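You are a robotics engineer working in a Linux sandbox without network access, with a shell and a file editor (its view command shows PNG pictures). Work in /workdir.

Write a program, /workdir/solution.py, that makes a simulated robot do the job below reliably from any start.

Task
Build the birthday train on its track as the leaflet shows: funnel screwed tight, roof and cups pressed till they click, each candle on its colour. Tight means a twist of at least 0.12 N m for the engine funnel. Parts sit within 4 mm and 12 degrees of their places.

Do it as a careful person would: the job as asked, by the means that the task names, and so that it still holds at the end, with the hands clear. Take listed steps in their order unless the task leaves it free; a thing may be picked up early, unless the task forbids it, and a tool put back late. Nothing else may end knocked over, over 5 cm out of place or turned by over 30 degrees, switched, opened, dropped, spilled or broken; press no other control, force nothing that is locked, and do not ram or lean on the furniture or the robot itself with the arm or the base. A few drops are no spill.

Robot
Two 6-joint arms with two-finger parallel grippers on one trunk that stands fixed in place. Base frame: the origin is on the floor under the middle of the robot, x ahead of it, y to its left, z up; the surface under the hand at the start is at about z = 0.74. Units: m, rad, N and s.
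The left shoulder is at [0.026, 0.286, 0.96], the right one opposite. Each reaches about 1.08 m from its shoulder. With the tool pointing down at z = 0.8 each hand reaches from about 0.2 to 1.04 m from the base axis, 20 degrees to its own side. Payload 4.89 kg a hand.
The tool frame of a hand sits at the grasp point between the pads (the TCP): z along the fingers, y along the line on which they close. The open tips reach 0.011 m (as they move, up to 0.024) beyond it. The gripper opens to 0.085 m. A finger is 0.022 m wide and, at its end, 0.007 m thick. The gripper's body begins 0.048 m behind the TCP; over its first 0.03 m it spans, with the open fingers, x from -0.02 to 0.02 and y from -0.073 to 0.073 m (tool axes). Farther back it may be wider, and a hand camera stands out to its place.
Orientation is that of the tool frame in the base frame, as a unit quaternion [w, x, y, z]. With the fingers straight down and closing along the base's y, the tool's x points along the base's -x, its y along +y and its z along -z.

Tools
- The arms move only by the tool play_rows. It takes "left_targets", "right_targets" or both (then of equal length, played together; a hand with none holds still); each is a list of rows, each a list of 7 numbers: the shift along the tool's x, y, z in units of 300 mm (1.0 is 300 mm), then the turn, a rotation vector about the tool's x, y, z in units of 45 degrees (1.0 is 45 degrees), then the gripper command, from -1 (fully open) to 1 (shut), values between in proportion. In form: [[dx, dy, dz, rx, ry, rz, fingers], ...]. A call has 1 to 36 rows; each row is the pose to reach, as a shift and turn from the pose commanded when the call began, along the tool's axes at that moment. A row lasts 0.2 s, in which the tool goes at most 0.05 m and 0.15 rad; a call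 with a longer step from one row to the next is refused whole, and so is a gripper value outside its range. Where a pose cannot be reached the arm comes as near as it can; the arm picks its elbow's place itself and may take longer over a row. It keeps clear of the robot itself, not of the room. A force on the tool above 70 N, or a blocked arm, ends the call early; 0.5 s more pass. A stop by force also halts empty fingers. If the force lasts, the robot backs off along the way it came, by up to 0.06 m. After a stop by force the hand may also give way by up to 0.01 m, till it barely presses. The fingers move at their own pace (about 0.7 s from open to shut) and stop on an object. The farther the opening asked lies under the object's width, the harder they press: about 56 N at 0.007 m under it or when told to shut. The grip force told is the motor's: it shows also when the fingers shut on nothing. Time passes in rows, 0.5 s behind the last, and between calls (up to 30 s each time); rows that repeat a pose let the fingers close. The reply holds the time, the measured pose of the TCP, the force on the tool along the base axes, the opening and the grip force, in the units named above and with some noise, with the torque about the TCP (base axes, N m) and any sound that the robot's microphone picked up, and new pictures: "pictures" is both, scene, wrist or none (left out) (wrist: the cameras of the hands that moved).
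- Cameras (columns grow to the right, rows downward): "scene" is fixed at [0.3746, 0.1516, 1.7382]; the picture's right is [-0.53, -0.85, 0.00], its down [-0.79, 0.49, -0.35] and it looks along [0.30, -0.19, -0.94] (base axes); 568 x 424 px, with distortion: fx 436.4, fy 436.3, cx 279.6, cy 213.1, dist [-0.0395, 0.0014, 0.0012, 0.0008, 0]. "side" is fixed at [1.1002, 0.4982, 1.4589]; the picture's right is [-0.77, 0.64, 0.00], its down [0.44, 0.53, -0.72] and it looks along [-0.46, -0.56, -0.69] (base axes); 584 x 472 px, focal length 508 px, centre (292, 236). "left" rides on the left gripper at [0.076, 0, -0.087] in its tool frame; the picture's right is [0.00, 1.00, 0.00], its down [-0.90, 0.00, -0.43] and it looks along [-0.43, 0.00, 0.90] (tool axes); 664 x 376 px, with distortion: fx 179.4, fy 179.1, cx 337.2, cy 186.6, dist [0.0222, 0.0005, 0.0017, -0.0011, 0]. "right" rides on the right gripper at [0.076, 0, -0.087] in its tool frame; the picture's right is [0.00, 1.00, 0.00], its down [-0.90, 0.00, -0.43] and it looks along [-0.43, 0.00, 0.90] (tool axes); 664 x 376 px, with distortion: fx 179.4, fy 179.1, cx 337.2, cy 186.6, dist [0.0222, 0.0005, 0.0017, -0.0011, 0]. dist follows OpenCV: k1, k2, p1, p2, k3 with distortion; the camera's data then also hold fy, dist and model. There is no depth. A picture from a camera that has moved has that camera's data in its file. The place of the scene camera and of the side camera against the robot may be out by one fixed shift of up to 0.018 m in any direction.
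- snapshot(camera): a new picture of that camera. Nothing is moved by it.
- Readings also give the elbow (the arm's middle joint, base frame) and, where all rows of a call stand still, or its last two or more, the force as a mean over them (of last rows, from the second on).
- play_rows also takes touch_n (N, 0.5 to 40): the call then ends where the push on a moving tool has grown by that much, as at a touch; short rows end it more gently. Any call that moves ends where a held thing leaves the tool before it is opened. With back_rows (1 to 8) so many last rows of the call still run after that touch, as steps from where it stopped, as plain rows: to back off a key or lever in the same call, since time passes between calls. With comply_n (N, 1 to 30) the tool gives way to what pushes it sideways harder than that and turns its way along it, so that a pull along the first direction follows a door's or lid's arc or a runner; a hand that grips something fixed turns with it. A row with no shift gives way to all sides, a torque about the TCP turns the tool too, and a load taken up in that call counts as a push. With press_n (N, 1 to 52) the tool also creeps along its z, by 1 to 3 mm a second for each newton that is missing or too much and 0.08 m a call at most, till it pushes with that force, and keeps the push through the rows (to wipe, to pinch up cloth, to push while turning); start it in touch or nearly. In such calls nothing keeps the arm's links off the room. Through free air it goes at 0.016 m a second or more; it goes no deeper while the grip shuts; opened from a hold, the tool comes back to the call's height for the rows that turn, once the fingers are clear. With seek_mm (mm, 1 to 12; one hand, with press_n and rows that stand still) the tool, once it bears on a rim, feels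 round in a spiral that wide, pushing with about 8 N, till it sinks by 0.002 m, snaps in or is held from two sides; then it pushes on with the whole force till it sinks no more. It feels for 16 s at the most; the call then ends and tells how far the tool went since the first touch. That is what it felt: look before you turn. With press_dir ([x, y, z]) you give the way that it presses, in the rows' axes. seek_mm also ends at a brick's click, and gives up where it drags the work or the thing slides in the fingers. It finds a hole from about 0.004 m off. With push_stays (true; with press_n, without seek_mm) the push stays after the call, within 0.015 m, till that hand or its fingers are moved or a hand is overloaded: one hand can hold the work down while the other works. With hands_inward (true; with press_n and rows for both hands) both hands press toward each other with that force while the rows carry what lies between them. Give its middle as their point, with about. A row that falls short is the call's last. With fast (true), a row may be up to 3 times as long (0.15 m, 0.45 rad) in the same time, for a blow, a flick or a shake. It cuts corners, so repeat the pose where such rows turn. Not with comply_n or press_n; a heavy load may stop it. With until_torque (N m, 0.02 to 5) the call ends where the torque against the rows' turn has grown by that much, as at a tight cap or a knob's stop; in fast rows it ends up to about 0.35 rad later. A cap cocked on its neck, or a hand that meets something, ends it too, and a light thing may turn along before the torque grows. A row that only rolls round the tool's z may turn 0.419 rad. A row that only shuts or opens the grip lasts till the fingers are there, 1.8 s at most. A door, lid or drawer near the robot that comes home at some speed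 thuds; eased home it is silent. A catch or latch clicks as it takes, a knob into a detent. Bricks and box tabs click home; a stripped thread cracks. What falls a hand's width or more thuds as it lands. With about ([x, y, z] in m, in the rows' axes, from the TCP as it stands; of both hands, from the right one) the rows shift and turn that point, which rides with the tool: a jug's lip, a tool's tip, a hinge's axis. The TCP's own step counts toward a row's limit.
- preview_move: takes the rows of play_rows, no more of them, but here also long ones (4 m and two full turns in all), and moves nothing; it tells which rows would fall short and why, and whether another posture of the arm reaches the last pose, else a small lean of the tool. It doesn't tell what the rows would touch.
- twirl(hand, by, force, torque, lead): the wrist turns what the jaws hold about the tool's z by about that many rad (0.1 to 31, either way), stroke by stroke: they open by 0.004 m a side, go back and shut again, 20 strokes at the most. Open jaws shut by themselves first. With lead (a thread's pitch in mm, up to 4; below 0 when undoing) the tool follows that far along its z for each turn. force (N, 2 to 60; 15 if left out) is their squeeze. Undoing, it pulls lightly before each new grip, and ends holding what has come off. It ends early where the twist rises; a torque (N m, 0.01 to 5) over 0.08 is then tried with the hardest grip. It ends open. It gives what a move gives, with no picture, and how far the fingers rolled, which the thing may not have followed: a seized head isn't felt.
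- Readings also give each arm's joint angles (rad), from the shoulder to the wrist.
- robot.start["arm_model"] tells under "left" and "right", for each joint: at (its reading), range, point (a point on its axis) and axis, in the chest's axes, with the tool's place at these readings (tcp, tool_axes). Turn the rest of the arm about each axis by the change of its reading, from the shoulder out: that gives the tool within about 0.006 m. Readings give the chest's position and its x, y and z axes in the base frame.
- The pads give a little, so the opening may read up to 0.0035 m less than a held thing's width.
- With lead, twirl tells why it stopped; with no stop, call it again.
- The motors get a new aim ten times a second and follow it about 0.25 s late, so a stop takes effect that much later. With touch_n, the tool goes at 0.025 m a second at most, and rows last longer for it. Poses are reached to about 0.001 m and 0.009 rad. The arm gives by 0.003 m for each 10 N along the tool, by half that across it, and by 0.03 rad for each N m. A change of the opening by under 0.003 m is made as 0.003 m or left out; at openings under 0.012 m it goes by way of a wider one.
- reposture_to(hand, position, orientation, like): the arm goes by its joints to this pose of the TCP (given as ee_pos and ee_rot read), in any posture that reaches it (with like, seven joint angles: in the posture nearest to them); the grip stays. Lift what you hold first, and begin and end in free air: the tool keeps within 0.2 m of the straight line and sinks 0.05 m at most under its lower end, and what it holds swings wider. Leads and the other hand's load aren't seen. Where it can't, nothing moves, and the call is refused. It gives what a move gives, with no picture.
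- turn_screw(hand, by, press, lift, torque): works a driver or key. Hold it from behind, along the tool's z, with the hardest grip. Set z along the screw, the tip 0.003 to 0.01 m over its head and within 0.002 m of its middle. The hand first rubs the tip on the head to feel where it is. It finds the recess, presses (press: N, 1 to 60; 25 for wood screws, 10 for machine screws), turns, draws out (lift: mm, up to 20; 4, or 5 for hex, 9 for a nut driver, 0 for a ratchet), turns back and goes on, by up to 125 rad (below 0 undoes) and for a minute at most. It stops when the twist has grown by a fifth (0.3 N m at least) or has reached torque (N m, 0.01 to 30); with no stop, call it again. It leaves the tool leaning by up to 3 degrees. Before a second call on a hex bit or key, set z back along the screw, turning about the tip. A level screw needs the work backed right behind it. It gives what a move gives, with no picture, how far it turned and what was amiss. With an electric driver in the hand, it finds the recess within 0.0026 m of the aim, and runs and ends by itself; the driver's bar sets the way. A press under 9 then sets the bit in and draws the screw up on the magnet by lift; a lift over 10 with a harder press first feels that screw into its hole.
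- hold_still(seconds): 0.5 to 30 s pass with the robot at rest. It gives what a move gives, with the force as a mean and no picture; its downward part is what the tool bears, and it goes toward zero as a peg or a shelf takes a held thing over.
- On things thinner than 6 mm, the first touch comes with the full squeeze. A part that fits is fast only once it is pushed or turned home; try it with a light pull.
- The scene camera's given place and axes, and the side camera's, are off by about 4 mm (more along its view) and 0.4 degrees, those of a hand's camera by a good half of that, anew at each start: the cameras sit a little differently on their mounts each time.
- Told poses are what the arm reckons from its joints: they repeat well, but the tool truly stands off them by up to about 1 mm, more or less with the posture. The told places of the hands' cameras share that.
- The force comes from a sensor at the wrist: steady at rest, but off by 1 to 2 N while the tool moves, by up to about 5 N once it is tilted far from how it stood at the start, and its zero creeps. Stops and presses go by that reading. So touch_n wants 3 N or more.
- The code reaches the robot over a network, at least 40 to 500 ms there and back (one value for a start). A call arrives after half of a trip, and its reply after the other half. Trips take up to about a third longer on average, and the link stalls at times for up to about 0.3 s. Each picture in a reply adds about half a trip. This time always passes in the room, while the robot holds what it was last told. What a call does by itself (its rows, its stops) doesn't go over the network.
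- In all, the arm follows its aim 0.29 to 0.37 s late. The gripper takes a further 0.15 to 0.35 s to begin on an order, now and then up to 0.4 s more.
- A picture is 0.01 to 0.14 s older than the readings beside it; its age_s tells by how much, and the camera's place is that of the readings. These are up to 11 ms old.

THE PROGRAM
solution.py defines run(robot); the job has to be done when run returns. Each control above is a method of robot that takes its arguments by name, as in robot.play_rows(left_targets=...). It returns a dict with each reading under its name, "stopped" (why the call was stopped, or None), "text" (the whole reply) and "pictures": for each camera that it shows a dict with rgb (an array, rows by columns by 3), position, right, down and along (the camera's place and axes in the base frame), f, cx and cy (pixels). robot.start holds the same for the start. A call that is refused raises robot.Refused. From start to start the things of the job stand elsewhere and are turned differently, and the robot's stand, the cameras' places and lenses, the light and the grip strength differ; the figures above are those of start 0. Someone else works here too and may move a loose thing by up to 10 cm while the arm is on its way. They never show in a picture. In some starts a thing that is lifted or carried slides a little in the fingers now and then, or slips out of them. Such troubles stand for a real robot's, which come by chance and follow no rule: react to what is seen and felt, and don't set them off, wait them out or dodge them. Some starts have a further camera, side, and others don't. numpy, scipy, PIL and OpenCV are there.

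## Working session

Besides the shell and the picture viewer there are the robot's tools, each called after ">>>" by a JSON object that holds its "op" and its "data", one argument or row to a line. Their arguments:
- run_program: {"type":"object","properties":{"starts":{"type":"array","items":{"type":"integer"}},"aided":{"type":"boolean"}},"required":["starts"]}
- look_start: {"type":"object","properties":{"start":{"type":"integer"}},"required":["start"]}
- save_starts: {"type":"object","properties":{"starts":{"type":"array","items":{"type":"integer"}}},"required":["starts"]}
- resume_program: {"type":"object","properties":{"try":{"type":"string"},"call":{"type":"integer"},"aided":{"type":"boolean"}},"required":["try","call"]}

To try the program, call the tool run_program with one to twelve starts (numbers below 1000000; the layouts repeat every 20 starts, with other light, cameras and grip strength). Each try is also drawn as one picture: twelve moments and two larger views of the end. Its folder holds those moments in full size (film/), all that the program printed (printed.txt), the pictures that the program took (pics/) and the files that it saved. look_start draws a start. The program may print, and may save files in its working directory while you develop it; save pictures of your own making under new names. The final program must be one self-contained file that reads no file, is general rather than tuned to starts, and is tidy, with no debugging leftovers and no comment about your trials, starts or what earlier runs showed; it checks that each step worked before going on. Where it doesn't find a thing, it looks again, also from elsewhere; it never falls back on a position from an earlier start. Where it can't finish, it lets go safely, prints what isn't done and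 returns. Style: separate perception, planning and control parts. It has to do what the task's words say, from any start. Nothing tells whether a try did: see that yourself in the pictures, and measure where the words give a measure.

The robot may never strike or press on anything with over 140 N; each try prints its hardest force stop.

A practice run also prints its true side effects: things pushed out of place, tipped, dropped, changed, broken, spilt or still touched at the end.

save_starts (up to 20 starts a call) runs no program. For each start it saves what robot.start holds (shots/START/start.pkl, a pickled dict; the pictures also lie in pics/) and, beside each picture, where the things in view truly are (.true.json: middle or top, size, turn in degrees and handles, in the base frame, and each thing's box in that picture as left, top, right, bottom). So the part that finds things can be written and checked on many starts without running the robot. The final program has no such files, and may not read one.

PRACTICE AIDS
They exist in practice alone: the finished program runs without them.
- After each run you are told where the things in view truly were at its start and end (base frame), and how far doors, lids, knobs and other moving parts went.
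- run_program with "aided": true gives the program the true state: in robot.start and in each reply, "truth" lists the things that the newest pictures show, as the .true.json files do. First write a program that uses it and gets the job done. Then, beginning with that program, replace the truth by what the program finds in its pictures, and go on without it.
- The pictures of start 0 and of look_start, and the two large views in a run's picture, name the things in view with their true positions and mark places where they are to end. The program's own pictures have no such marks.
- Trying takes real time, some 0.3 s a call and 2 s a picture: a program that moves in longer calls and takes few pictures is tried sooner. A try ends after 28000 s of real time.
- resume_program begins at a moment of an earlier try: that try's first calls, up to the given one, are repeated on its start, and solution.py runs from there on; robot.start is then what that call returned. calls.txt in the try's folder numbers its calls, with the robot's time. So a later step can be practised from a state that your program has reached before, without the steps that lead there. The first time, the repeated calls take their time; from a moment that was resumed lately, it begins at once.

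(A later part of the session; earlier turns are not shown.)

```bash
cd /workdir && cat src/e_world.py src/g_control.py
```

```text
# =============================================================================
# Perception: the things on the table
# =============================================================================

FOUND, PRESENT, MATCHED = 0.58, 0.42, 0.45
ON_TABLE, IN_HOLE, ANYHOW = spread(5, 0.6, 0.4, 6), spread(3, 0.6, 2, 4), spread(6, 6, 12, 12)
STEADY_GRIP = np.array([0.4 * MM, 0.3 * MM, 0.4 * MM, 0.4 * DEG, 0.5 * DEG, 0.4 * DEG])
SLIPPED_GRIP = np.array([3 * MM, 0.3 * MM, 3 * MM, 1 * DEG, 8 * DEG, 0.5 * DEG])


class Thing:
    """One thing; its pose is kept relative to its `base`, which is a thing, a hand or None."""

    def __init__(self, name, kind):
        self.name, self.kind, self.solid = name, kind, kind.solid
        self.base, self.local = None, None
        self.firm = self.built = False

    @property
    def pose(self):
        return self.local if self.base is None else self.base.pose @ self.local

    @property
    def known(self):
        return self.local is not None and (self.base is None or self.base.known)

    @property
    def middle(self):
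        return apply(self.pose, self.solid.centre)

    def put(self, T, base=None):
        self.base, self.local = base, T if base is None else inverse(base.pose) @ T

    def forget(self):
        self.base = self.local = None


class World:
    """All things of the kit, and where they are believed to be."""

    def __init__(self):
        self.track, self.leaflet = Thing("track", TRACK), Thing("leaflet", LEAFLET)
        self.chassis, self.boiler, self.cab = Thing("chassis", CHASSIS), Thing("boiler", BOILER), Thing("cab", CAB)
        self.roof, self.funnel = Thing("roof", ROOF), Thing("funnel", FUNNEL)
        self.wagons = {colour: Thing(f"{colour} wagon", kind) for colour, kind in WAGONS.items()}
        self.candles = {colour: Thing(f"{colour} candle", kind) for colour, kind in CANDLES.items()}
        self.cups = [Thing(f"cup {k + 1}", CUP) for k in range(4)]
        self.figures = {"orange": Thing("sun", SUN), "green": Thing("number", NUMBER)}
        self.racks = {Thing("candle rack", CANDLE_RACK): (list(self.candles.values()), CANDLE_HOLES),
                      Thing("figure rack", FIGURE_RACK): (list(self.figures.values()), FIGURE_HOLES)}
        self.things = [self.track, self.leaflet, *self.racks, self.chassis, *self.wagons.values(), self.boiler,
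                       self.cab, self.roof, *self.figures.values(), *self.candles.values(), *self.cups, self.funnel]

    def solids(self, *without):
        return [(t.solid, t.pose) for t in self.things if t.known and t not in without]

    def missing(self):
        return [t for t in self.things if not t.known]

    def firm_group(self, thing):
        """The lowest thing that this one is firmly joined to, and all that is firm on that."""
        while thing.firm:
            thing = thing.base
        group = [thing]
        for member in group:
            group += [t for t in self.things if t.firm and t.base is member]
        return group

    def find_missing(self, views, fallen=False):
        """Search the views for all unknown things, large ones first."""
        for thing in self.things:
            if thing is self.leaflet:
                if self.track.known and not thing.known:
                    self.find_leaflet(views)
            elif thing.local is None:
                self.find_in_rack(thing, views) or self.find_on_table(thing, views, fallen)

    def find_on_table(self, thing, views, fallen):
        kind, others = thing.kind, self.solids(thing)
        rests = kind.rests if fallen else kind.rests[:1]
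        guesses = [(view, T) for view in views for spot in blobs(view, kind, others)
                   for rest in rests for T in poses_at(kind, rest, spot)]
        score, _, T = best_match(thing.solid, guesses, others)
        if score > (PRESENT if thing in self.racks else FOUND):
            thing.put(T)
        return thing.known

    def find_in_rack(self, thing, views):
        for rack, (contents, holes) in self.racks.items():
            if thing in contents and rack.known:
                poses = [rack.pose @ pose(np.array(hole) * MM, turn_z(yaw)) for hole in holes for yaw in (0, np.pi)]
                patterns = [Pattern(view, thing.solid, T, self.solids(thing)) for view in views for T in poses]
                climbs = [(p.climb(sliding_steps(3 * MM, 0)[:2], 4)[0], p.pose) for p in patterns if p.visible > 0.4]
                score, T = max(climbs, key=lambda pair: pair[0], default=(0.0, None))
                if score > FOUND:
                    thing.put(T, rack)
                    return True
        return False

    def find_leaflet(self, views):
        """The leaflet stands somewhere behind the track and faces it."""
        guesses = [self.track.pose @ pose((x * MM, y * MM, 0), turn_z(yaw * DEG))
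                   for x in range(-160, 161, 40) for y in (80, 130, 180) for yaw in (-10, 0, 10)]
        view = max(views, key=lambda v: Pattern(v, LEAFLET_PRINTS, guesses[len(guesses) // 2]).area)
        score, _, T = best_match(LEAFLET_PRINTS, [(view, T) for T in guesses], self.solids())
        if score > FOUND:
            self.leaflet.put(T)

    def read_leaflet(self, view):
        """The wagons' and the figures' colours from front to rear, or None if they are not clear."""
        T = Pattern(view, LEAFLET_PRINTS, self.leaflet.pose).climb(sliding_steps(6 * MM, 2 * DEG), 12)[2]
        body = Body([(LEAFLET_PRINTS, np.eye(4))], T, spread(8, 1, 0.3, 3))
        fit_bodies([view], [body], self.solids(self.leaflet), spans=(9, 6, 4))
        window = np.mgrid[-8:9:2, -4:5:2].reshape(2, -1).T
        orders = []
        for colours, spots in ((self.wagons, LEAFLET_WAGONS), (self.figures, LEAFLET_FIGURES)):
            pixels = view.project(apply(body.pose, np.array([on_leaflet(window + spot) for spot in spots]) * MM))
            share = {colour: view.sample(view.colour_map(colour), pixels).mean(1) for colour in colours}
            ranked = sorted((sum(share[c][k] for k, c in enumerate(order)), order)
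                            for order in itertools.permutations(colours))
            if ranked[-1][0] - ranked[-2][0] < 0.15:
                return None
            orders.append(ranked[-1][1])
        self.leaflet.put(body.pose)
        return orders

    def refresh(self, view):
        """Forget the loose things that a view shows to be gone, and search it for them."""
        gone = []
        for thing in self.things:
            if thing.known and thing.base is None and thing is not self.leaflet:
                pattern = Pattern(view, thing.solid, thing.pose, self.solids(thing), 18)
                if pattern.visible > 0.6 and pattern.area > 120:
                    if pattern.climb(sliding_steps(3 * MM, 4 * DEG), 3)[0] < PRESENT:
                        gone.append((thing, thing.pose))
        for thing, old_pose in gone:
            thing.forget()
            if not self.find_on_table(thing, [view], False):
                thing.put(old_pose)

    def measure(self, things, views, uncertainty, focus=None):
        """Fit things, each with what is firm on it, to the views; tells whether all of them matched."""
        groups = [self.firm_group(thing) for thing in things]
        bodies = [Body([(t.solid, inverse(g[0].pose) @ t.pose) for t in g], g[0].pose, uncertainty,
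                       focus=focus if g[0] is self.track else None) for g in groups]
        fit_bodies(views, bodies, self.solids(*itertools.chain(*groups)))
        if min(body.match for body in bodies) < MATCHED:
            return False
        for group, body in zip(groups, bodies):
            group[0].put(body.pose, group[0].base)
        return True

    def measure_loose(self, thing, views):
        """Measure a thing that is only roughly known, and may lean."""
        if thing.base in self.racks:
            self.measure_loose(thing.base, views)
        before = thing.pose
        steps = sliding_steps(2 * MM, 3 * DEG) if thing.base else sliding_steps(4 * MM, 6 * DEG)
        thing.put(Pattern(views[-1], thing.solid, before, self.solids(thing)).climb(steps, 8)[2], thing.base)
        for uncertainty in ([IN_HOLE] if thing.base else [ON_TABLE]) + [ANYHOW]:
            if self.measure([thing], views, uncertainty):
                return True
        thing.put(before, thing.base)
        return False

    def measure_held(self, part, view):
        """Measure how a part sits between the pads; tells whether it was seen there."""
        hand, others = part.base, self.solids(part)
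        view.blockers = view.blockers[:1]
        x, y, z = hand.pose[:3, :3].T
        steps = np.array([[*(2 * MM * x), 0, 0, 0], [*(2 * MM * z), 0, 0, 0], [0, 0, 0, *(5 * DEG * y)]])
        slipped = Pattern(view, part.solid, part.pose, others).climb(steps, 14)[2]
        bodies = [Body([(part.solid, np.eye(4))], T, uncertainty, hand.pose[:3, :3])
                  for T, uncertainty in ((part.pose, STEADY_GRIP), (slipped, SLIPPED_GRIP))]
        for body in bodies:
            fit_bodies([view], [body], others)
        steady, slipped = bodies
        same = is_within(raised_centre(part, part.pose), raised_centre(part, slipped.pose), 1.5 * MM, 2.5 * DEG)
        body = steady if same or steady.match > slipped.match - 0.03 else slipped
        log("inhand", hand, part, bodies, body, view, self)
        if body.match > MATCHED:
            part.put(body.pose, hand)
        return body.match > MATCHED

    def misfit(self, part, goal, view):
        """How far (m) and at what angle a part is seen off a goal pose; infinite if it is not seen there."""
        body = Body([(part.solid, np.eye(4))], part.pose, spread(2, 1.5, 3, 5))
        fit_bodies([view], [body], self.solids(part), (9, 6, 4, 2.5))
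        log("placed", part, body, goal, view, self)
        if body.match < PRESENT:
            return np.inf, np.inf
        spin = rotvec_of(inverse(goal) @ body.pose) * (1, 1, part.kind.turns != ROUND)
        return np.linalg.norm(apply(body.pose, part.solid.centre) - apply(goal, part.solid.centre)), np.linalg.norm(spin)


def raised_centre(thing, T):
    return T @ pose(thing.solid.centre)


# =============================================================================
# Control: one hand
# =============================================================================

def tool_of(reading, side):
    w, x, y, z = reading[f"{side}_ee_rot"]
    return pose(reading[f"{side}_ee_pos"], Rotation.from_quat([x, y, z, w]).as_matrix())


def camera_of(picture):
    u, _, vt = np.linalg.svd(np.column_stack([picture["right"], picture["down"], picture["along"]]))
    return pose(picture["position"], u @ vt)


class Link:
    """The connection to the robot and its newest readings."""

    def __init__(self, robot):
        self.robot, self.reading = robot, robot.start

    def call(self, name, **arguments):
        try:
            self.reading = getattr(self.robot, name)(**arguments)
        except self.robot.Refused as refusal:
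            raise Setback(f"the robot refused {name}: {refusal}") from refusal
        return self.reading

    def heard(self, *sounds):
        return any(sound in line for line in self.reading["text"].splitlines() if "heard" in line for sound in sounds)


class Hand:
    """One arm with its gripper and camera."""
    known = True

    def __init__(self, link, side):
        start = link.reading
        self.link, self.side = link, side
        self.arm = Arm(start["arm_model"][side], pose(start["chest position"], np.array(start["chest axes"]).T))
        self.mount = inverse(self.pose) @ camera_of(start["pictures"][side])
        self.told_mount = self.mount[:3, :3]
        self.home = self.arm.tool_pose((0.42, np.copysign(0.52, self.arm.base[1]), TABLE_Z + 0.33))
        self.asked_gap, self.load = FULL_GAP, None

    @property
    def pose(self):
        return tool_of(self.link.reading, self.side)

    @property
    def gap(self):
        return self.link.reading[f"{self.side}_finger_gap"]

    @property
    def force(self):
        return np.array(self.link.reading[f"{self.side}_force"])

    @property
    def shape(self):
        return hand_shape(round(max(self.gap, self.asked_gap) / MM))

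    def is_above(self, T):
        return is_within(self.pose, raised(T, self.pose[2, 3] - T[2, 3]), 0.025, 12 * DEG)

    def play(self, poses, **options):
        """Go through tool poses in one call; tells why it stopped early, if it did."""
        steps = inverse(self.pose) @ np.array(poses)
        fingers = float(np.clip(1 - 2 * self.asked_gap / FULL_GAP, -1, 1))
        rows = [[*(T[:3, 3] / 0.3).tolist(), *(rotvec_of(T) / (45 * DEG)).tolist(), fingers] for T in steps]
        return self.link.call("play_rows", **{f"{self.side}_targets": rows}, **options)["stopped"]

    def follow(self, corners, look=False):
        """Go from corner to corner through free air; may end with a picture, which it returns."""
        fast = self.load is None
        rows, last = [], self.pose
        for corner in corners:
            across = np.linalg.norm((corner - last)[:2, 3]) > 0.03 or not is_within(last, corner, np.inf, 0.3)
            limits = (0.09, 0.3) if fast and across else (0.045, 0.135)
            if not is_within(last, corner, 0.2 * MM, 0.1 * DEG):
                rows += thinned([last] + self.arm.between(last, corner, 6 * MM), *limits)
                rows += rows[-1:]
                last = corner
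        rows += [rows[-1] if rows else last] * (look or not rows)
        while rows:
            count = next((k for k, T in enumerate(rows) if k == 36 or not is_within(self.pose, T, np.inf, 2.6)), len(rows))
            chunk, rows = rows[:count], rows[count:]
            stopped = self.play(chunk, fast=fast, pictures="wrist" if look and not rows else "none")
            if stopped:
                raise Setback(f"the {self.side} hand was stopped: {stopped}")
        return self.view() if look else None

    def move(self, goal):
        """A short move, corrected until the hand stands at the goal."""
        for _ in range(2):
            log("move", self, goal)
            if not is_within(self.pose, goal, 0.4 * MM, 0.3 * DEG):
                self.follow([goal])

    def feel(self, goal, step, force):
        """Move straight until the goal or a touch; tells whether something was touched."""
        rows = line(self.pose, goal, step)
        return any(self.play(rows[k:k + 36], touch_n=force) for k in range(0, len(rows), 36))

    def press(self, force, rows=5, **options):
        """Push straight down with a force; tells whether a click was heard."""
        self.play([self.pose] * rows, press_n=force, press_dir=(-UP @ self.pose[:3, :3]).tolist(), **options)
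        return self.link.heard("snap", "click")

    def set_gap(self, gap):
        if abs(gap - self.asked_gap) > 0.5 * MM:
            self.asked_gap = gap
            self.play([self.pose])

    def view(self):
        picture = self.link.reading["pictures"][self.side]
        tool = pose(self.pose[:3, 3], camera_of(picture)[:3, :3] @ self.told_mount.T)
        view = View(picture, tool @ self.mount, [(finger_shapes(round(self.gap / MM)), tool)])
        if self.load:
            view.blockers.append((self.load.solid, self.load.pose))
        return view

    def facing(self, target, direction, roll, distance, angle=10 * DEG):
        """The tool pose from which the camera sees a point, `angle` off the tool's axis toward the fingers."""
        T = self.arm.tool_pose(target - 0.1 * direction, direction, roll)
        sight = self.mount[:3, 3] + distance * np.array([-np.sin(angle), 0, np.cos(angle)])
        return self.arm.tool_pose(target - T[:3, :3] @ sight, direction, self.arm.slack_and_roll(T)[1])


def is_within(A, B, distance, angle):
    return np.linalg.norm((A - B)[:3, 3]) <= distance and (A[:3, :3] * B[:3, :3]).sum() >= 1 + 2 * np.cos(angle)


def thinned(path, distance, angle):
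    """The fewest poses of a dense path (its start left out) whose steps keep within limits."""
    kept = [path[0]]
    for T, following in zip(path[1:], path[2:]):
        if not is_within(kept[-1], following, distance, angle):
            kept.append(T)
    return kept[1:] + path[-1:]


def line(A, B, step):
    """Poses from A (left out) straight to B."""
    shift, spin = (B - A)[:3, 3], rotvec_of(inverse(A) @ B)
    count = 1 + int(max(np.linalg.norm(shift) / step, np.linalg.norm(spin) / 0.13))
    return [pose(A[:3, 3] + s * shift, A[:3, :3] @ turn(s * spin)) for s in np.linspace(0, 1, count + 1)[1:]]
```

```bash
cd /workdir && cat src/f_planning.py
```

```text
# =============================================================================
# Planning: reach, routes and grasps
# =============================================================================

FULL_GAP = 0.085
MAX_ROLL = 2.9
MAX_TILT = 62 * DEG
LINK_RADIUS = 0.065


class Setback(Exception):
    """Something did not go as it should; the step can be tried again."""


class Arm:
    """The reach of a six-joint arm. A tool pose is also given by position, direction and roll."""

    def __init__(self, model, chest):
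        points, axes = apply(chest, model["point"]), np.array(model["axis"]) @ chest[:3, :3].T
        self.base = points[0]
        self.span = sum(np.linalg.norm(np.cross(points[b] - points[a], axes[1])) for a, b in ((1, 3), (3, 4)))
        self.offset = (points[6] - points[0]) @ axes[1]
        self.link = abs((points[6] - points[4]) @ axes[5])
        self.hand_length = abs((apply(chest, model["tcp"]) - points[5]) @ axes[6])

    def wrist(self, position, direction):
        """The reach that is left, the direction of the wrist's link, and the wrist's two first joints."""
        centre = position - self.hand_length * direction
        x, y, z = centre - self.base
        radial = np.sqrt(max(x * x + y * y - self.offset ** 2, 1e-6))
        pan = np.arctan2(y, x) - np.arctan2(self.offset, radial)
        out, across = np.array([np.cos(pan), np.sin(pan), 0]), np.array([-np.sin(pan), np.cos(pan), 0])
        link = unit((direction @ out) * UP - direction[2] * out)
        joint = centre - self.link * link
        slack = self.span - np.hypot(radial - self.link * link @ out, z - self.link * link[2])
        return slack, link, np.array([joint, joint - self.offset * across])

    def slack_and_roll(self, T):
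        slack, link, _ = self.wrist(T[:3, 3], T[:3, 2])
        return slack, np.arctan2(-link @ T[:3, 1], -link @ T[:3, 0])

    def tool_pose(self, position, direction=-UP, roll=0.0):
        """The pose, drawn in toward the shoulder as far as it takes to reach it."""
        position = np.array(position, float)
        for _ in range(4):
            slack, link, _ = self.wrist(position, direction)
            if slack > 3 * MM:
                break
            position += unit((self.base - position) * (1, 1, 0)) * (6 * MM - slack)
        x = turn(-roll * direction) @ -link
        return pose(position, np.column_stack([x, np.cross(direction, x), direction]))

    def within_reach(self, T):
        return self.tool_pose(T[:3, 3], T[:3, 2], self.slack_and_roll(T)[1])

    def between(self, A, B, step):
        """Poses from A (left out) to B that do not cross the stop of the last joint."""
        rolls = [self.slack_and_roll(T)[1] for T in (A, B)]
        swing = abs(rolls[1] - rolls[0]) + angle_between(A[:3, 2], B[:3, 2])
        count = 1 + int(max(np.linalg.norm(B[:3, 3] - A[:3, 3]), swing / 7) / step)
        poses = []
        for share in np.linspace(0, 1, count + 1)[1:]:
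            mix = A + share * (B - A)
            poses.append(self.tool_pose(mix[:3, 3], unit(mix[:3, 2]), rolls[0] + share * (rolls[1] - rolls[0])))
        return poses

    def is_clear(self, T, gap, obstacles, margin, load=None, floor=1.5 * MM):
        """Whether the arm reaches a pose, with hand, wrist and load away from everything."""
        slack, _, joints = self.wrist(T[:3, 3], T[:3, 2])
        if slack < 2 * MM or joints[:, 2].min() < TABLE_Z + 0.1 + LINK_RADIUS:
            return False
        if any(solid.is_near(apply(inverse(P), joints), LINK_RADIUS) for solid, P in obstacles if solid.radius > 0.15):
            return False
        moving = [(hand_shape(round(gap / MM)), T)] + ([(load.solid, T @ load.local)] if load else [])
        return not any(lowest(solid, P) < TABLE_Z + floor or touches(solid, P, obstacles, margin) for solid, P in moving)

    def route(self, start, goal, gap, obstacles, load=None):
        """The corners of the lowest clear way up, across and down. An empty hand stays above any loose thing."""
        far = np.linalg.norm((goal - start)[:2, 3]) > 0.12
        floor = 0.085 if far and not load else 0.012
        levels = min(start[2, 3], goal[2, 3]) + np.array([0, 0.02, 0.04, 0.06, 0.09, 0.12, 0.16, 0.22, 0.3])
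        for margin, back, level in itertools.product((14 * MM, 4 * MM), (0, 0.15), levels):
            A, B = (raised(T, max(level - T[2, 3], 0)) for T in (start, goal))
            corners = [A] + [shifted(T, (-back, 0, 0)) for T in (A, B) if back] + [B]
            across = (T for a, b in zip(corners, corners[1:]) for T in self.between(a, b, 0.02))
            upright = self.between(start, A, 0.02)[:-1] + self.between(B, goal, 0.02)
            if (all(self.is_clear(T, gap, obstacles, margin, load, floor) for T in across)
                    and all(self.is_clear(T, gap, obstacles, 0, load, 0) for T in upright)):
                return corners + [goal]
        raise Setback("there is no clear way for the hand")


@dataclass
class Grasp:
    """The tool's pose in a part's frame."""
    grip: Grip
    tool: np.ndarray

    @property
    def width(self):
        return self.grip.width * MM


def grasps_of(kind):
    for grip in kind.grips:
        k = "xyz".index(grip.axis)
        axis = np.eye(3)[k]
        for angle, side in itertools.product(np.arange(0, 360, 10) * DEG, (1, -1)):
            z = turn(axis * angle) @ np.eye(3)[(k + 1) % 3]
            position = np.array(grip.point) * MM + z * (grip.depth * MM - tip_of(grip.width * MM))
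            yield Grasp(grip, pose(position, np.column_stack([np.cross(side * axis, z), side * axis, z])))


def clear_height(solid, T, obstacles):
    """How far a part has to rise to be free of what it sits in."""
    return next((h for h in np.arange(2, 100, 2) * MM if not touches(solid, raised(T, h), obstacles, 0.1 * MM)), 0.1)


@dataclass
class Hold:
    """One way to hold a part where it is or will be: `part` is its pose, turned within its symmetry."""
    cost: float
    part: np.ndarray
    tool: np.ndarray
    lift: float
    opening: float = 0.0


class Station:
    """A pose of a part, and the ways in which the hands can hold it there."""

    def __init__(self, part, T, obstacles, plays, max_tilt=MAX_TILT):
        self.part, self.pose, self.obstacles, self.plays, self.max_tilt = part, T, obstacles, plays, max_tilt
        self.lift = clear_height(part.solid, T, obstacles) + 14 * MM
        self.options, self.checked = {}, {}

    def holds(self, hand, grasp):
        """The holds within reach, cheapest first."""
        key = hand, id(grasp)
        if key not in self.options:
            holds = []
            for T in self.pose @ np.array(self.part.kind.symmetries):
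                tool = T @ grasp.tool
                tilt = np.arccos(np.clip(-tool[2, 2], -1, 1))
                if tilt > self.max_tilt or abs(tool[2, 1]) > 0.2:
                    continue
                slack, roll = hand.arm.slack_and_roll(raised(tool, self.lift))
                if slack > 4 * MM and abs(roll) < MAX_ROLL:
                    cost = (tilt / (20 * DEG)) ** 2 + 2 * max(-tool[2, 0], 0) + 0.05 * roll ** 2
                    cost += 20 * max(0.04 - slack, 0) - slack - 0.5 * hand.is_above(tool)
                    holds.append(Hold(cost, T, tool, self.lift))
            self.options[key] = sorted(holds, key=lambda hold: hold.cost)
        return self.options[key]

    def clear_hold(self, hand, grasp):
        """The cheapest hold with room for the open fingers, or None."""
        key = hand, id(grasp)
        if key not in self.checked:
            tries = [(hold.cost + penalty, hold, grasp.width + 2 * play, margin)
                     for hold in self.holds(hand, grasp) for play, margin, penalty in self.plays]
            self.checked[key] = next((Hold(cost, hold.part, hold.tool, hold.lift, gap)
                                      for cost, hold, gap, margin in sorted(tries, key=lambda t: t[0])
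                                      if self.has_room(hand.arm, hold, grasp.width, gap, margin)), None)
        return self.checked[key]

    def has_room(self, arm, hold, width, gap, margin):
        return (all(arm.is_clear(raised(hold.tool, h), g, self.obstacles, margin)
                    for h, g in ((0, gap), (0, width), (0.02, gap), (self.lift, gap)))
                and not touches(hand_shape(round(gap / MM)), hold.tool, [(self.part.solid, hold.part)], 1 * MM))


@dataclass
class Step:
    """A part goes to a `seat` on a base or the table; a vehicle's eye goes over the pin of the one `ahead`."""
    part: Thing
    base: Thing
    seat: np.ndarray
    finish: str = "rest"
    ahead: Thing = None

    @property
    def references(self):
        return [thing for thing in (self.base, self.ahead) if thing]

    def goal(self):
        seat = self.seat.copy()
        if self.ahead:
            pin = apply(inverse(self.base.pose) @ self.ahead.pose, (self.ahead.kind.coupling, 0, 0))
            coupled = pin[0] + self.part.kind.coupling
            seat[:2, 3] = np.clip(seat[0, 3], coupled - 0.25 * MM, coupled + 0.25 * MM), 0.6 * pin[1]
        return self.base.pose @ seat if self.base else seat


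def at(*point_mm):
    return pose(np.array(point_mm) * MM)


def steps_of(world, wagon_colours, figure_colours):
    """The steps of the leaflet, in its order."""
    track, chassis = world.track, world.chassis
    wagons = [world.wagons[colour] for colour in wagon_colours]
    steps = [Step(chassis, track, at(62, 0, 11)),
             Step(world.cab, chassis, at(32, 0, 22), "slide"),
             Step(world.boiler, chassis, at(-22, 0, 22), "slide"),
             Step(world.funnel, chassis, at(-22, 0, 52.3), "screw"),
             Step(world.roof, chassis, at(32, 0, 62), "click")]
    steps += [Step(wagon, track, at(164 + 80 * k, 0, 11), ahead=ahead)
              for k, (wagon, ahead) in enumerate(zip(wagons, [chassis] + wagons))]
    steps += [Step(cup, wagon, at(0, 0, 17.2), "click") for cup, wagon in zip(world.cups, wagons)]
    steps += [Step(world.candles[colour], cup, at(0, 0, 3)) for colour, cup in zip(wagon_colours, world.cups)]
    figures = [Step(world.figures[colour], track, at(*slot)) for colour, slot in zip(figure_colours, TRACK_SLOTS)]
    return steps + figures[::-1]


@dataclass
class Transfer:
    """One hand takes a part and carries out a step with it."""
    cost: float
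    step: Step
    hand: object
    grasp: Grasp
    pick: Hold
    place: Hold


class Planner:
    """Chooses hand and grasp, with a stopover where no one grasp serves at both ends."""

    # The play of the open fingers, the margin to other things, and what such a tight fit costs.
    TAKING = (9 * MM, 6 * MM, 0.0), (5 * MM, 3 * MM, 0.7), (3 * MM, 1 * MM, 2.5)
    LEAVING = (4 * MM, 1.2 * MM, 0.0), (2.5 * MM, 0.8 * MM, 1.0)

    def __init__(self, world, hands):
        self.world, self.hands = world, hands
        self.grasps = functools.lru_cache(None)(lambda kind: list(grasps_of(kind)))

    def station(self, step, plays):
        max_tilt = 2 * DEG if step.finish == "screw" else MAX_TILT
        return Station(step.part, step.goal(), self.world.solids(step.part), plays, max_tilt)

    def direct(self, source, target, step):
        pairs = []
        for hand, grasp in itertools.product(self.hands, self.grasps(step.part.kind)):
            if source.holds(hand, grasp) and target.holds(hand, grasp):
                bound = source.holds(hand, grasp)[0].cost + target.holds(hand, grasp)[0].cost + grasp.grip.penalty
                pairs.append((bound, hand, grasp))
        best = None
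        for bound, hand, grasp in sorted(pairs, key=lambda pair: pair[0]):
            if best and bound >= best.cost:
                break
            place = target.clear_hold(hand, grasp)
            pick = place and source.clear_hold(hand, grasp)
            if pick and (not best or pick.cost + place.cost + grasp.grip.penalty < best.cost):
                best = Transfer(pick.cost + place.cost + grasp.grip.penalty, step, hand, grasp, pick, place)
        return best

    def free_spot(self, part, near):
        """A roomy place on the table near a point."""
        spots = np.array(list(itertools.product(np.arange(0.4, 0.8, 0.02), np.arange(-0.4, 0.41, 0.02), [TABLE_Z + 0.01])))
        room = np.min([solid.distance(apply(inverse(T), spots)) for solid, T in self.world.solids(part)], axis=0)
        rank = np.linalg.norm(spots[:, :2] - near, axis=1) + 8 * np.maximum(part.solid.radius + 0.045 - room, 0)
        return spots[rank.argmin()]

    def stopovers(self, part):
        """Steps that only put a part down, each with what that costs."""
        world, kind = self.world, part.kind
        if part in world.figures.values():
            for slot in TRACK_SLOTS:
                step = Step(part, world.track, at(*slot))
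                if all(np.linalg.norm((f.pose - step.goal())[:3, 3]) > 0.02 for f in world.figures.values() if f.known):
                    yield 2, step
        for y in (0, np.clip(part.middle[1], -0.2, 0.2)):
            spot = self.free_spot(part, (0.58, y))
            for rest in kind.rests if part.pose[2, 2] < 0.9 else kind.rests[:1]:
                tall = highest(part.solid, rest) > 0.069
                for T in list(poses_at(kind, rest, spot))[::2]:
                    yield 10 if tall else 3, Step(part, None, T)

    def plan(self, step):
        """The next transfer that brings a step nearer."""
        part = step.part
        source = Station(part, part.pose, self.world.solids(part), self.TAKING)
        target = self.station(step, self.LEAVING)
        best = self.direct(source, target, step)
        if best and best.cost < 6:
            return best
        for extra, stopover in self.stopovers(part):
            if best and extra > best.cost:
                continue
            station = self.station(stopover, self.TAKING)
            first = self.direct(source, station, stopover)
            second = first and self.direct(station, target, step)
            if second and (not best or first.cost + second.cost + extra < best.cost):
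                best = first
                best.cost += second.cost + extra
        if not best:
            raise Setback(f"no grasp brings the {part.name} to its place")
        return best
```

```bash
cd /workdir && cat src/h_job.py dev/logger.py dev/resume.py dev/build.py dev/lib2.py dev/mont.py
```

```text
# =============================================================================
# Control: the job
# =============================================================================

ATTEMPTS = 7
SURVEY = {"left": [(0.5, 0.22, 0), (0.82, 0.3, 0), (0.72, -0.05, 20)], "right": [(0.5, -0.27, 0), (0.82, -0.35, 0)]}
FUNNEL_TWIST, FUNNEL_PITCH = 0.2, 1.0


class Builder:
    def __init__(self, robot):
        self.link, self.world = Link(robot), World()
        self.hands = [Hand(self.link, side) for side in ("left", "right")]
        self.planner = Planner(self.world, self.hands)

    # ---- moving about

    def obstacles(self, hand):
        return self.world.solids(hand.load) + [(h.shape, h.pose) for h in self.hands if h is not hand]

    def is_clear(self, hand, T, margin=15 * MM):
        return hand.arm.is_clear(T, max(hand.gap, hand.asked_gap), self.obstacles(hand), margin, hand.load, margin)

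    def go(self, hand, goal, look=False):
        way = hand.arm.route(hand.pose, goal, max(hand.gap, hand.asked_gap), self.obstacles(hand), hand.load)
        return hand.follow(way, look)

    def park(self, hand):
        if not is_within(hand.pose, hand.home, 0.02, 0.3):
            self.go(hand, hand.home)

    def look_from(self, hand, T):
        for other in self.hands:
            if other is not hand:
                self.park(other)
        return self.go(hand, T, look=True)

    def look_at(self, hand, target, tilt=0.0, roll=0.0, distance=0.17):
        """A picture of a point, from as near as there is room; the tool tilts away from its camera."""
        direction = hand.arm.tool_pose(target, -UP, roll)[:3, :3] @ (-np.sin(tilt), 0, np.cos(tilt))
        for extra in np.arange(0, 0.3, 0.02):
            T = hand.facing(target, direction, roll, distance + extra)
            if self.is_clear(hand, T, 30 * MM):
                return self.look_from(hand, T)
        raise Setback("there is no room to look")

    def two_views(self, hand, hover):
        """Pictures from beside a hover pose and from the pose itself, where the hand then stays."""
        offsets = (-50, 45), (-50, -45), (-70, 0), (0, 60), (0, -60), (50, 0)
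        asides = (raised(shifted(hover, hover[:3, :3] @ (x, y, 0) * (MM, MM, 0)), height)
                  for height in (0.015, 0.04, 0.08) for x, y in offsets)
        poses = [T for T in itertools.islice(filter(lambda T: self.is_clear(hand, T), asides), 1)] + [hover]
        return [self.look_from(hand, T) for T in poses]

    def above(self, hand, part, tool):
        """The tool pose over `tool` at which the fingertips are clear of a part."""
        return hand.arm.within_reach(raised(tool, highest(part.solid, part.pose) + 0.02 - lowest(hand.shape, tool)))

    def nearest_hand(self, point):
        return max(self.hands, key=lambda hand: hand.arm.wrist(point, -UP)[0])

    # ---- getting to know the table

    def look_from_high(self, hand, x, y, tilt=0.0, roll=0.0):
        hand.asked_gap = FULL_GAP
        return self.look_from(hand, hand.arm.tool_pose((x, y, TABLE_Z + 0.31), turn([0, -tilt * DEG, 0]) @ -UP, roll))

    def search(self, things, near=None):
        """Look for lost things, first near a point, then all over the table."""
        def views():
            if near is not None:
                for roll in (0, 2.2, -2.2):
                    self.nearest_hand(near).asked_gap = FULL_GAP
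                    yield self.look_at(self.nearest_hand(near), near, 0, roll, 0.27)
            for roll, x, y in itertools.product((0, 2.4), (0.48, 0.68, 0.86), (0.38, 0.12, -0.15, -0.42)):
                yield self.look_from_high(self.nearest_hand(np.array([x, y, 1.0])), x, y, 0, roll)

        for view in views():
            self.world.refresh(view)
            self.world.find_missing([view], fallen=True)
            log("search", self.world, things, view)
            if all(thing.known for thing in things):
                return

    def calibrate(self, hand):
        """Find how the camera sits on the hand, from pictures all round a vehicle; returns its error."""
        vehicles = [t for t in [self.world.chassis, *self.world.wagons.values()] if t.known]
        vehicles.sort(key=lambda t: np.linalg.norm(t.middle[:2] - (0.55, 0.3 * hand.arm.base[1])))
        for target in vehicles:
            views = [self.look_at(hand, target.middle, tilt * DEG, roll, distance) for roll, tilt, distance in
                     ((-2.3, 0, 0.17), (-1.1, 30, 0.15), (0, 0, 0.26), (1.1, 30, 0.15), (2.3, 0, 0.17))]
            body = Body([(target.solid, np.eye(4))], target.pose, spread(8, 0.6, 0.1, 6))
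            error = fit_bodies(views, [body], self.world.solids(target), (12, 8, 5, 3, 2.5), np.repeat([2.5 * MM, 0.3 * DEG], 3))
            log("calibrate", hand, target, [body], views, error)
            if body.match > MATCHED:
                target.put(body.pose)
                hand.mount = hand.mount @ error
                return error
            self.world.refresh(views[-1])
        raise Setback(f"the {hand.side} camera cannot be calibrated")

    def read_leaflet(self):
        target = apply(self.world.leaflet.pose, on_leaflet([(260, 50)])[0] * MM)
        for distance in (0.22, 0.17, 0.27):
            view = self.look_at(self.nearest_hand(target), target, 35 * DEG, 0, distance)
            orders = self.world.read_leaflet(view)
            log("leaflet", view, orders, self.world)
            if orders:
                return orders
        raise Setback("the leaflet cannot be read")

    def prepare(self):
        """Find all things, calibrate the cameras and read the leaflet; returns the steps."""
        world = self.world
        views = {hand: [self.look_from_high(hand, *place) for place in SURVEY[hand.side]] for hand in self.hands}
        world.find_missing(sum(views.values(), []))
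        log("survey", world)
        if world.missing():
            self.search(world.missing())
        if not (world.track.known and world.leaflet.known):
            raise Setback("the track or the leaflet cannot be found")
        for hand in self.hands[::-1]:
            error = self.calibrate(hand)
            for view in views[hand]:
                view.camera = view.camera @ error
        for thing in world.things:
            if thing.known and thing is not world.leaflet:
                world.measure([thing], sum(views.values(), []), spread(8, 0.5, 0.1, 6))
        return steps_of(world, *self.read_leaflet())

    # ---- taking a part

    def approach(self, step):
        """Hover over the part and measure it from close by; returns the transfer to make from there."""
        part, world = step.part, self.world
        transfer = self.planner.plan(step)
        for _ in range(4):
            hand, spot = transfer.hand, part.middle
            hand.asked_gap = transfer.pick.opening
            views = self.two_views(hand, self.above(hand, part, transfer.pick.tool))
            world.refresh(views[-1])
            seen = world.measure_loose(part, views)
            log("pick", part, views, seen, world)
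            if not seen and np.linalg.norm(part.middle - spot) < 5 * MM:
                raise Lost(f"the {part.name} is not where it was")
            transfer = self.planner.plan(step)
            if seen and transfer.hand is hand and hand.is_above(transfer.pick.tool):
                return transfer
        raise Setback(f"the {part.name} cannot be approached")

    def take(self, transfer):
        hand, hold, part = transfer.hand, transfer.pick, transfer.step.part
        hand.asked_gap = hold.opening
        hand.follow([hand.arm.within_reach(raised(self.above(hand, part, hold.tool), -12 * MM))])
        if hand.feel(hold.tool, 5 * MM, 6):
            raise Setback(f"the fingers met something on the way to the {part.name}")
        log("move", hand, hold.tool)
        hand.set_gap(max(transfer.grasp.width - 9 * MM, 0))
        log("grip", hand, transfer)
        if abs(hand.gap - transfer.grasp.width) > 2.5 * MM:
            raise Setback(f"the {part.name} is not between the fingers")
        part.put(shifted(hold.part, hand.pose[:3, 1] * (hand.pose[:3, 1] @ (hand.pose - hold.tool)[:3, 3])), hand)
        hand.load, part.firm = part, False
        hand.follow([raised(hand.pose, hold.lift)])

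    # ---- putting a part in its place

    def deliver(self, transfer):
        step, hand, world, lift = transfer.step, transfer.hand, self.world, transfer.place.lift
        part, turned = step.part, inverse(step.goal()) @ transfer.place.part

        def seated():
            return step.goal() @ turned @ inverse(part.local)

        for _ in range(3):
            if step.base:
                views = self.two_views(hand, raised(seated(), lift))
            else:
                views = [self.look_from(hand, raised(seated(), lift))]
            if not world.measure_held(part, views[-1]):
                raise Setback(f"the {part.name} does not sit well in the fingers")
            views[-1].blockers.append((part.solid, part.pose))
            if step.base:
                seen = world.measure(step.references, views, ON_TABLE, step.goal()[:3, 3])
                log("target", step, views, seen, world)
                if not seen:
                    continue
            hand.move(raised(seated(), lift - 9 * MM))
            if self.insert(hand, step, seated()):
                break
            hand.follow([raised(seated(), lift)])
        else:
            raise Setback(f"the {part.name} does not go in")
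        if step.finish == "screw":
            self.screw(hand)
        hand.set_gap(transfer.place.opening)
        hand.load = None
        part.put(step.goal() @ turned, step.base)
        view = hand.follow([self.above(hand, part, hand.pose)], look=True)
        distance, angle = world.misfit(part, part.pose, view)
        if distance > 3 * MM or angle > 7 * DEG:
            raise Setback(f"the {part.name} does not sit in its place")
        part.firm = step.finish != "rest"

    def insert(self, hand, step, seated):
        """Lower the part until it sits, feeling for the hole if it catches; tells whether it sits."""
        def left():
            return hand.pose[2, 3] - seated[2, 3]

        catch = {"screw": 4 * MM, "click": 4 * MM}.get(step.finish, 1.8 * MM)
        hand.feel(raised(seated, -(6 if step.part.solid.high[2] > 0.069 else 2) * MM), 2.5 * MM, 5)
        log("felt", hand, seated)
        clicked = self.link.heard("snap", "click")
        if left() > catch and step.base:
            clicked = hand.press(9, seek_mm=3)
            log("sought", hand, seated)
        if left() > catch:
            return False
        if step.finish == "click":
            for force in (10, 15, 22, 30, 40, 50):
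                if not clicked:
                    clicked = hand.press(force)
                    log("pressed", hand, seated)
            return clicked
        return True

    def screw(self, hand):
        for _ in range(4):
            reply = self.link.call("twirl", hand=hand.side, by=28, force=20, torque=FUNNEL_TWIST, lead=FUNNEL_PITCH)
            log("twirled", hand, hand.pose)
            if "torque asked" in reply["text"]:
                hand.asked_gap = hand.gap
                return
        raise Setback("the funnel does not come tight")

    # ---- the whole job

    def recover(self, part, setback):
        """Bring the hands back to a state from which the step can begin anew."""
        raise setback

    def carry_out(self, step):
        part = step.part
        for _ in range(ATTEMPTS):
            try:
                transfer = self.approach(step)
                self.take(transfer)
                self.deliver(transfer)
                if transfer.step is step:
                    part.built = True
                    return
            except Setback as setback:
                print(f"Trying again: {setback}")
                self.recover(part, setback)

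    def build(self):
        steps = self.prepare()
        for step in steps:
            log("begin", self, steps)
            if not step.part.built:
                self.carry_out(step)
        for hand in self.hands:
            self.park(hand)


class Lost(Setback):
    pass


def run(robot):
    Builder(robot).build()
import pickle, time
_N=[0]
def _f(v,k=1000,d=2): return '('+' '.join(f'{x*k:.{d}f}' for x in v)+')'
def _d(A,B):
    return _f(A[:3,3]-B[:3,3])+_f(rotvec_of(A[:3,:3]@B[:3,:3].T),57.3)
def _ov(view,placed,centre,half=70,s=3,name=''):
    pts=[]
    for i,(so,T) in enumerate(placed):
        if np.linalg.norm(apply(T,so.centre)-centre)>so.radius+.06: continue
        e=visible_edges(view,so,T,placed[:i]+placed[i+1:],most=400)
        if len(e.points): pts.append(view.project(apply(T,e.points)))
    c=view.project(np.array(centre)); lo=np.clip(c-half,0,np.maximum(view.size-2*half,0)).astype(int); hi=lo+2*half
    im=np.clip(view.rgb[lo[1]:hi[1],lo[0]:hi[0],::-1]*150,0,255).astype(np.uint8)
    im=cv2.resize(im,None,fx=s,fy=s,interpolation=cv2.INTER_CUBIC)
    for P in pts:
        for u in ((P-lo+.5)*s-.5).round().astype(int):
            if 0<=u[0]<im.shape[1] and 0<=u[1]<im.shape[0]: im[u[1],u[0]]=(0,255,0)
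    cv2.putText(im,name,(2,12),0,0.45,(0,0,255),1)
    return im
def _save(name,views,placed,centre,**k):
    _N[0]+=1
    cv2.imwrite(f'ov{_N[0]:03d}_{name.replace(" ","_")}.jpg',np.hstack([_ov(v,placed,centre,name=name,**k) for v in views]))
def _extra(hand):
    t=hand.link.reading['text'].split('\n')
    return ' | '.join(l for l in t if not l.startswith(('left','right','chest','t:'))).replace("the force on the tool changed by as much as was asked; the commanded pose now lies on the row's line, as far along as the tool got",'touch')[:300]
_fit=fit_bodies; LAST={}
def fit_bodies(views,bodies,*a,**k):
    old=[b.pose for b in bodies]; r=_fit(views,bodies,*a,**k)
    LAST['fit']=' '.join(f'm{b.match:.2f}{_d(b.pose,o)}' for b,o in zip(bodies,old)); return r
def log(what,*a):
    if what=='calibrate':
        hand,target,bodies,views,e=a; print('CAL',hand.side,target.name,LAST['fit'],_f(e[:3,3]),_f(rotvec_of(e),57.3)); _save('cal',views,bodies[0].placed(),bodies[0].pose[:3,3],s=2)
    elif what=='leaflet':
        print('LEAF',a[1],LAST['fit']); _dump('leaf',[a[0]],a[2])
    elif what=='survey': print('SURVEY missing',[t.name for t in a[0].missing()])
    elif what=='search':
        print('  search missing',[t.name for t in a[0].missing()]); _dump('search',[a[2]],a[0])
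    elif what=='move':
        if VERBOSE: print('    move',_d(a[0].pose,a[1]))
    elif what=='pick':
        part,views,seen,world=a; print('--',part.name,'seen',seen,LAST['fit'],_f(part.pose[:3,3],1,3)); _save('pick '+part.name,views,world.solids(),part.middle); _dump('pick',views,world)
    elif what=='grip':
        hand,tr=a; print('  grip',hand.side,tr.grasp.grip.axis,'tilt %.0f gap %.1f'%(np.degrees(np.arccos(min(1,-hand.pose[2,2]))),hand.gap*1000),'F',_f(hand.force,1,1),'N',hand.link.reading[hand.side+'_grasp_force'],'' if tr.step.base else 'STOPOVER')
    elif what=='inhand':
        hand,part,bodies,body,view,world=a; d=inverse(hand.pose); c=pose(part.solid.centre)
        print('  inhand',*['%sm%.2f%s'%('*'*(b is body),b.match,_d(d@b.pose@c,part.local@c)) for b in bodies],'gap %.1f'%(hand.gap*1000)); _save('inhand '+part.name,[view],body.placed()+world.solids(part),part.middle); _dump('inhand',[view],world,hand.pose)
    elif what=='target':
        step,views,seen,world=a; print('  target',seen,LAST['fit']); _save('target '+step.part.name,views,world.solids(step.part),step.goal()[:3,3]); _dump('target',views,world)
    elif what in('felt','sought','pressed','twirled'):
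        hand,T=a[:2]; r=hand.link.reading; print('  '+what,_d(hand.pose,T),'F',_f(hand.force,1,1),'M',r[hand.side+'_wrist_torque'],'gap %.1f'%(hand.gap*1000),_extra(hand))
    elif what=='placed':
        p,b,goal,view,world=a; print('  placed',LAST['fit']); _save('placed '+p.name,[view],world.solids(p)+b.placed(),p.middle); _dump('placed',[view],world)
    elif what=='begin':
        b,steps=a; print('  t',b.link.reading['t'],'cpu %.0f'%time.process_time(),'call',CALLS[0],flush=True)
        pickle.dump(dict(world=_state(b.world),hands=[(h.arm.__dict__,h.mount,h.told_mount,h.home,h.asked_gap) for h in b.hands],
            orders=([s.part.name.split()[0] for s in steps[5:9]],[s.part.kind.colour for s in steps[:-3:-1]])),open(f'state{CALLS[0]}.pkl','wb'))
VERBOSE=0; CALLS=[0]
def _state(world): return {t.name:(getattr(t.base,'name',getattr(t.base,'side',None)),t.local,t.pose if t.known else None,t.firm,t.built) for t in world.things}
def _dump(name,views,world,extra=None):
    pickle.dump(dict(world=_state(world),extra=extra,views=[dict(pic=v.pic,camera=v.camera,gap=v.gap,tool=v.blockers[0][1]) for v in views]),open(f'd{_N[0]:03d}_{name}_{CALLS[0]}.pkl','wb'))
_view=Hand.view
def _view2(s):
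    v=_view(s); p=s.link.reading['pictures'][s.side]; v.pic={k:p[k] for k in('f','fy','cx','cy','dist')}; v.pic['png']=cv2.imencode('.jpg',p['rgb'],[1,97,cv2.IMWRITE_JPEG_SAMPLING_FACTOR,cv2.IMWRITE_JPEG_SAMPLING_FACTOR_444])[1]; v.gap=s.gap; return v
Hand.view=_view2
_call=Link.call
def _call2(s,name,**k):
    r=_call(s,name,**k); CALLS[0]+=1
    if 'heard' in r['text'] and 'snap' not in r['text']: print('   HEARD',[l for l in r['text'].split('\n') if 'heard' in l],'call',CALLS[0])
    return r
Link.call=_call2
def run(robot):
    st=pickle.load(open(STATE,'rb')); CALLS[0]=int(STATE.split('state')[-1][:-4])
    b=Builder.__new__(Builder); b.link,b.world=Link(robot),World(); b.hands=[]
    for side,(arm,mount,told,home,gap) in zip(('left','right'),st['hands']):
        h=Hand.__new__(Hand); h.link,h.side,h.mount,h.told_mount,h.home,h.asked_gap,h.load=b.link,side,mount,told,home,gap,None
        h.arm=Arm.__new__(Arm); h.arm.__dict__.update(arm); b.hands.append(h)
    b.planner=Planner(b.world,b.hands); N={t.name:t for t in b.world.things}
    for n,(base,local,_,firm,built) in st['world'].items():
        t=N[n]; t.base,t.local,t.firm,t.built=N.get(base),local,firm,built
    b.prepare=lambda:steps_of(b.world,*st['orders'])
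    b.build()
import glob,sys,re
src=[open(f).read() for f in sorted(glob.glob('/workdir/src/*.py'))]
s=''.join(src)
if 'final' in sys.argv:
    s=''.join(l for l in s.splitlines(True) if not re.match(r'\s*log\(',l))
else:
    s+='\n\n'+open('/workdir/dev/logger.py').read()
    for f in sys.argv[1:]: s+='\n\n'+open(f).read()
open('/workdir/solution.py','w').write(s); compile(s,'solution.py','exec'); print(len(s.splitlines()),'lines')
import sys,glob,pickle,time; sys.path.insert(0,'/workdir/dev')
for f in sorted(glob.glob('/workdir/src/*.py')):
    exec(compile(open(f).read(),f,'exec'))
from geo import load,tile,ortho
from truth import truth
np.set_printoptions(suppress=True,linewidth=200,precision=4)
def camT(p):
    R=np.column_stack([p['right'],p['down'],p['along']]); u,_,vt=np.linalg.svd(R); return pose(p['position'],u@vt)
def oldview(f,hand):
    p=load(f); v=View(p,camT(p))
    v.blockers=[(finger_shapes(round(p[h+'_gap']*1000),4 if h==hand else 3),pose(*p[h+'_pose'])) for h in('left','right')]
    v.name=f; return v
def overlay(view,placed,s=2,crop=None,name=''):
    pts=[]
    for i,(so,T) in enumerate(placed):
        e=visible_edges(view,so,T,placed[:i]+placed[i+1:],most=500)
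        if len(e.points): pts.append(view.project(apply(T,e.points)))
    lo=np.zeros(2,int); hi=view.size
    if crop is not None:
        c=view.project(np.array(crop[0])); lo=np.clip(c-crop[1],0,np.maximum(view.size-2*crop[1],0)).astype(int); hi=lo+2*crop[1]
    im=np.clip(view.rgb[lo[1]:hi[1],lo[0]:hi[0],::-1]*150,0,255).astype(np.uint8)
    im=cv2.resize(im,None,fx=s,fy=s,interpolation=cv2.INTER_CUBIC)
    for P in pts:
        for u in ((P-lo+.5)*s-.5).round().astype(int):
            if 0<=u[0]<im.shape[1] and 0<=u[1]<im.shape[0]: im[u[1],u[0]]=(0,255,0)
    cv2.putText(im,name,(2,12),0,0.45,(0,0,255),1)
    return im
import sys,glob,cv2,numpy as np
sys.path.insert(0,'/workdir/dev')
# mont.py run width pattern...
run=sys.argv[1]; W=int(sys.argv[2]); sc=float(sys.argv[3]); fs=[f for p in sys.argv[4:] for f in sorted(glob.glob(f'/workdir/runs/{run}/*{p}*.jpg'))]
rows=[[]]
for f in fs:
    im=cv2.resize(cv2.imread(f),None,fx=sc,fy=sc,interpolation=cv2.INTER_AREA)
    if sum(i.shape[1] for i in rows[-1])+im.shape[1]>W and rows[-1]: rows.append([])
    rows[-1].append(im)
R=[np.hstack([np.pad(i,((0,max(j.shape[0] for j in r)-i.shape[0]),(0,0),(0,0))) for i in r]) for r in rows]
w=max(r.shape[1] for r in R); cv2.imwrite('/workdir/view/a.png',np.vstack([np.pad(r,((0,0),(0,w-r.shape[1]),(0,0))) for r in R]))
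```

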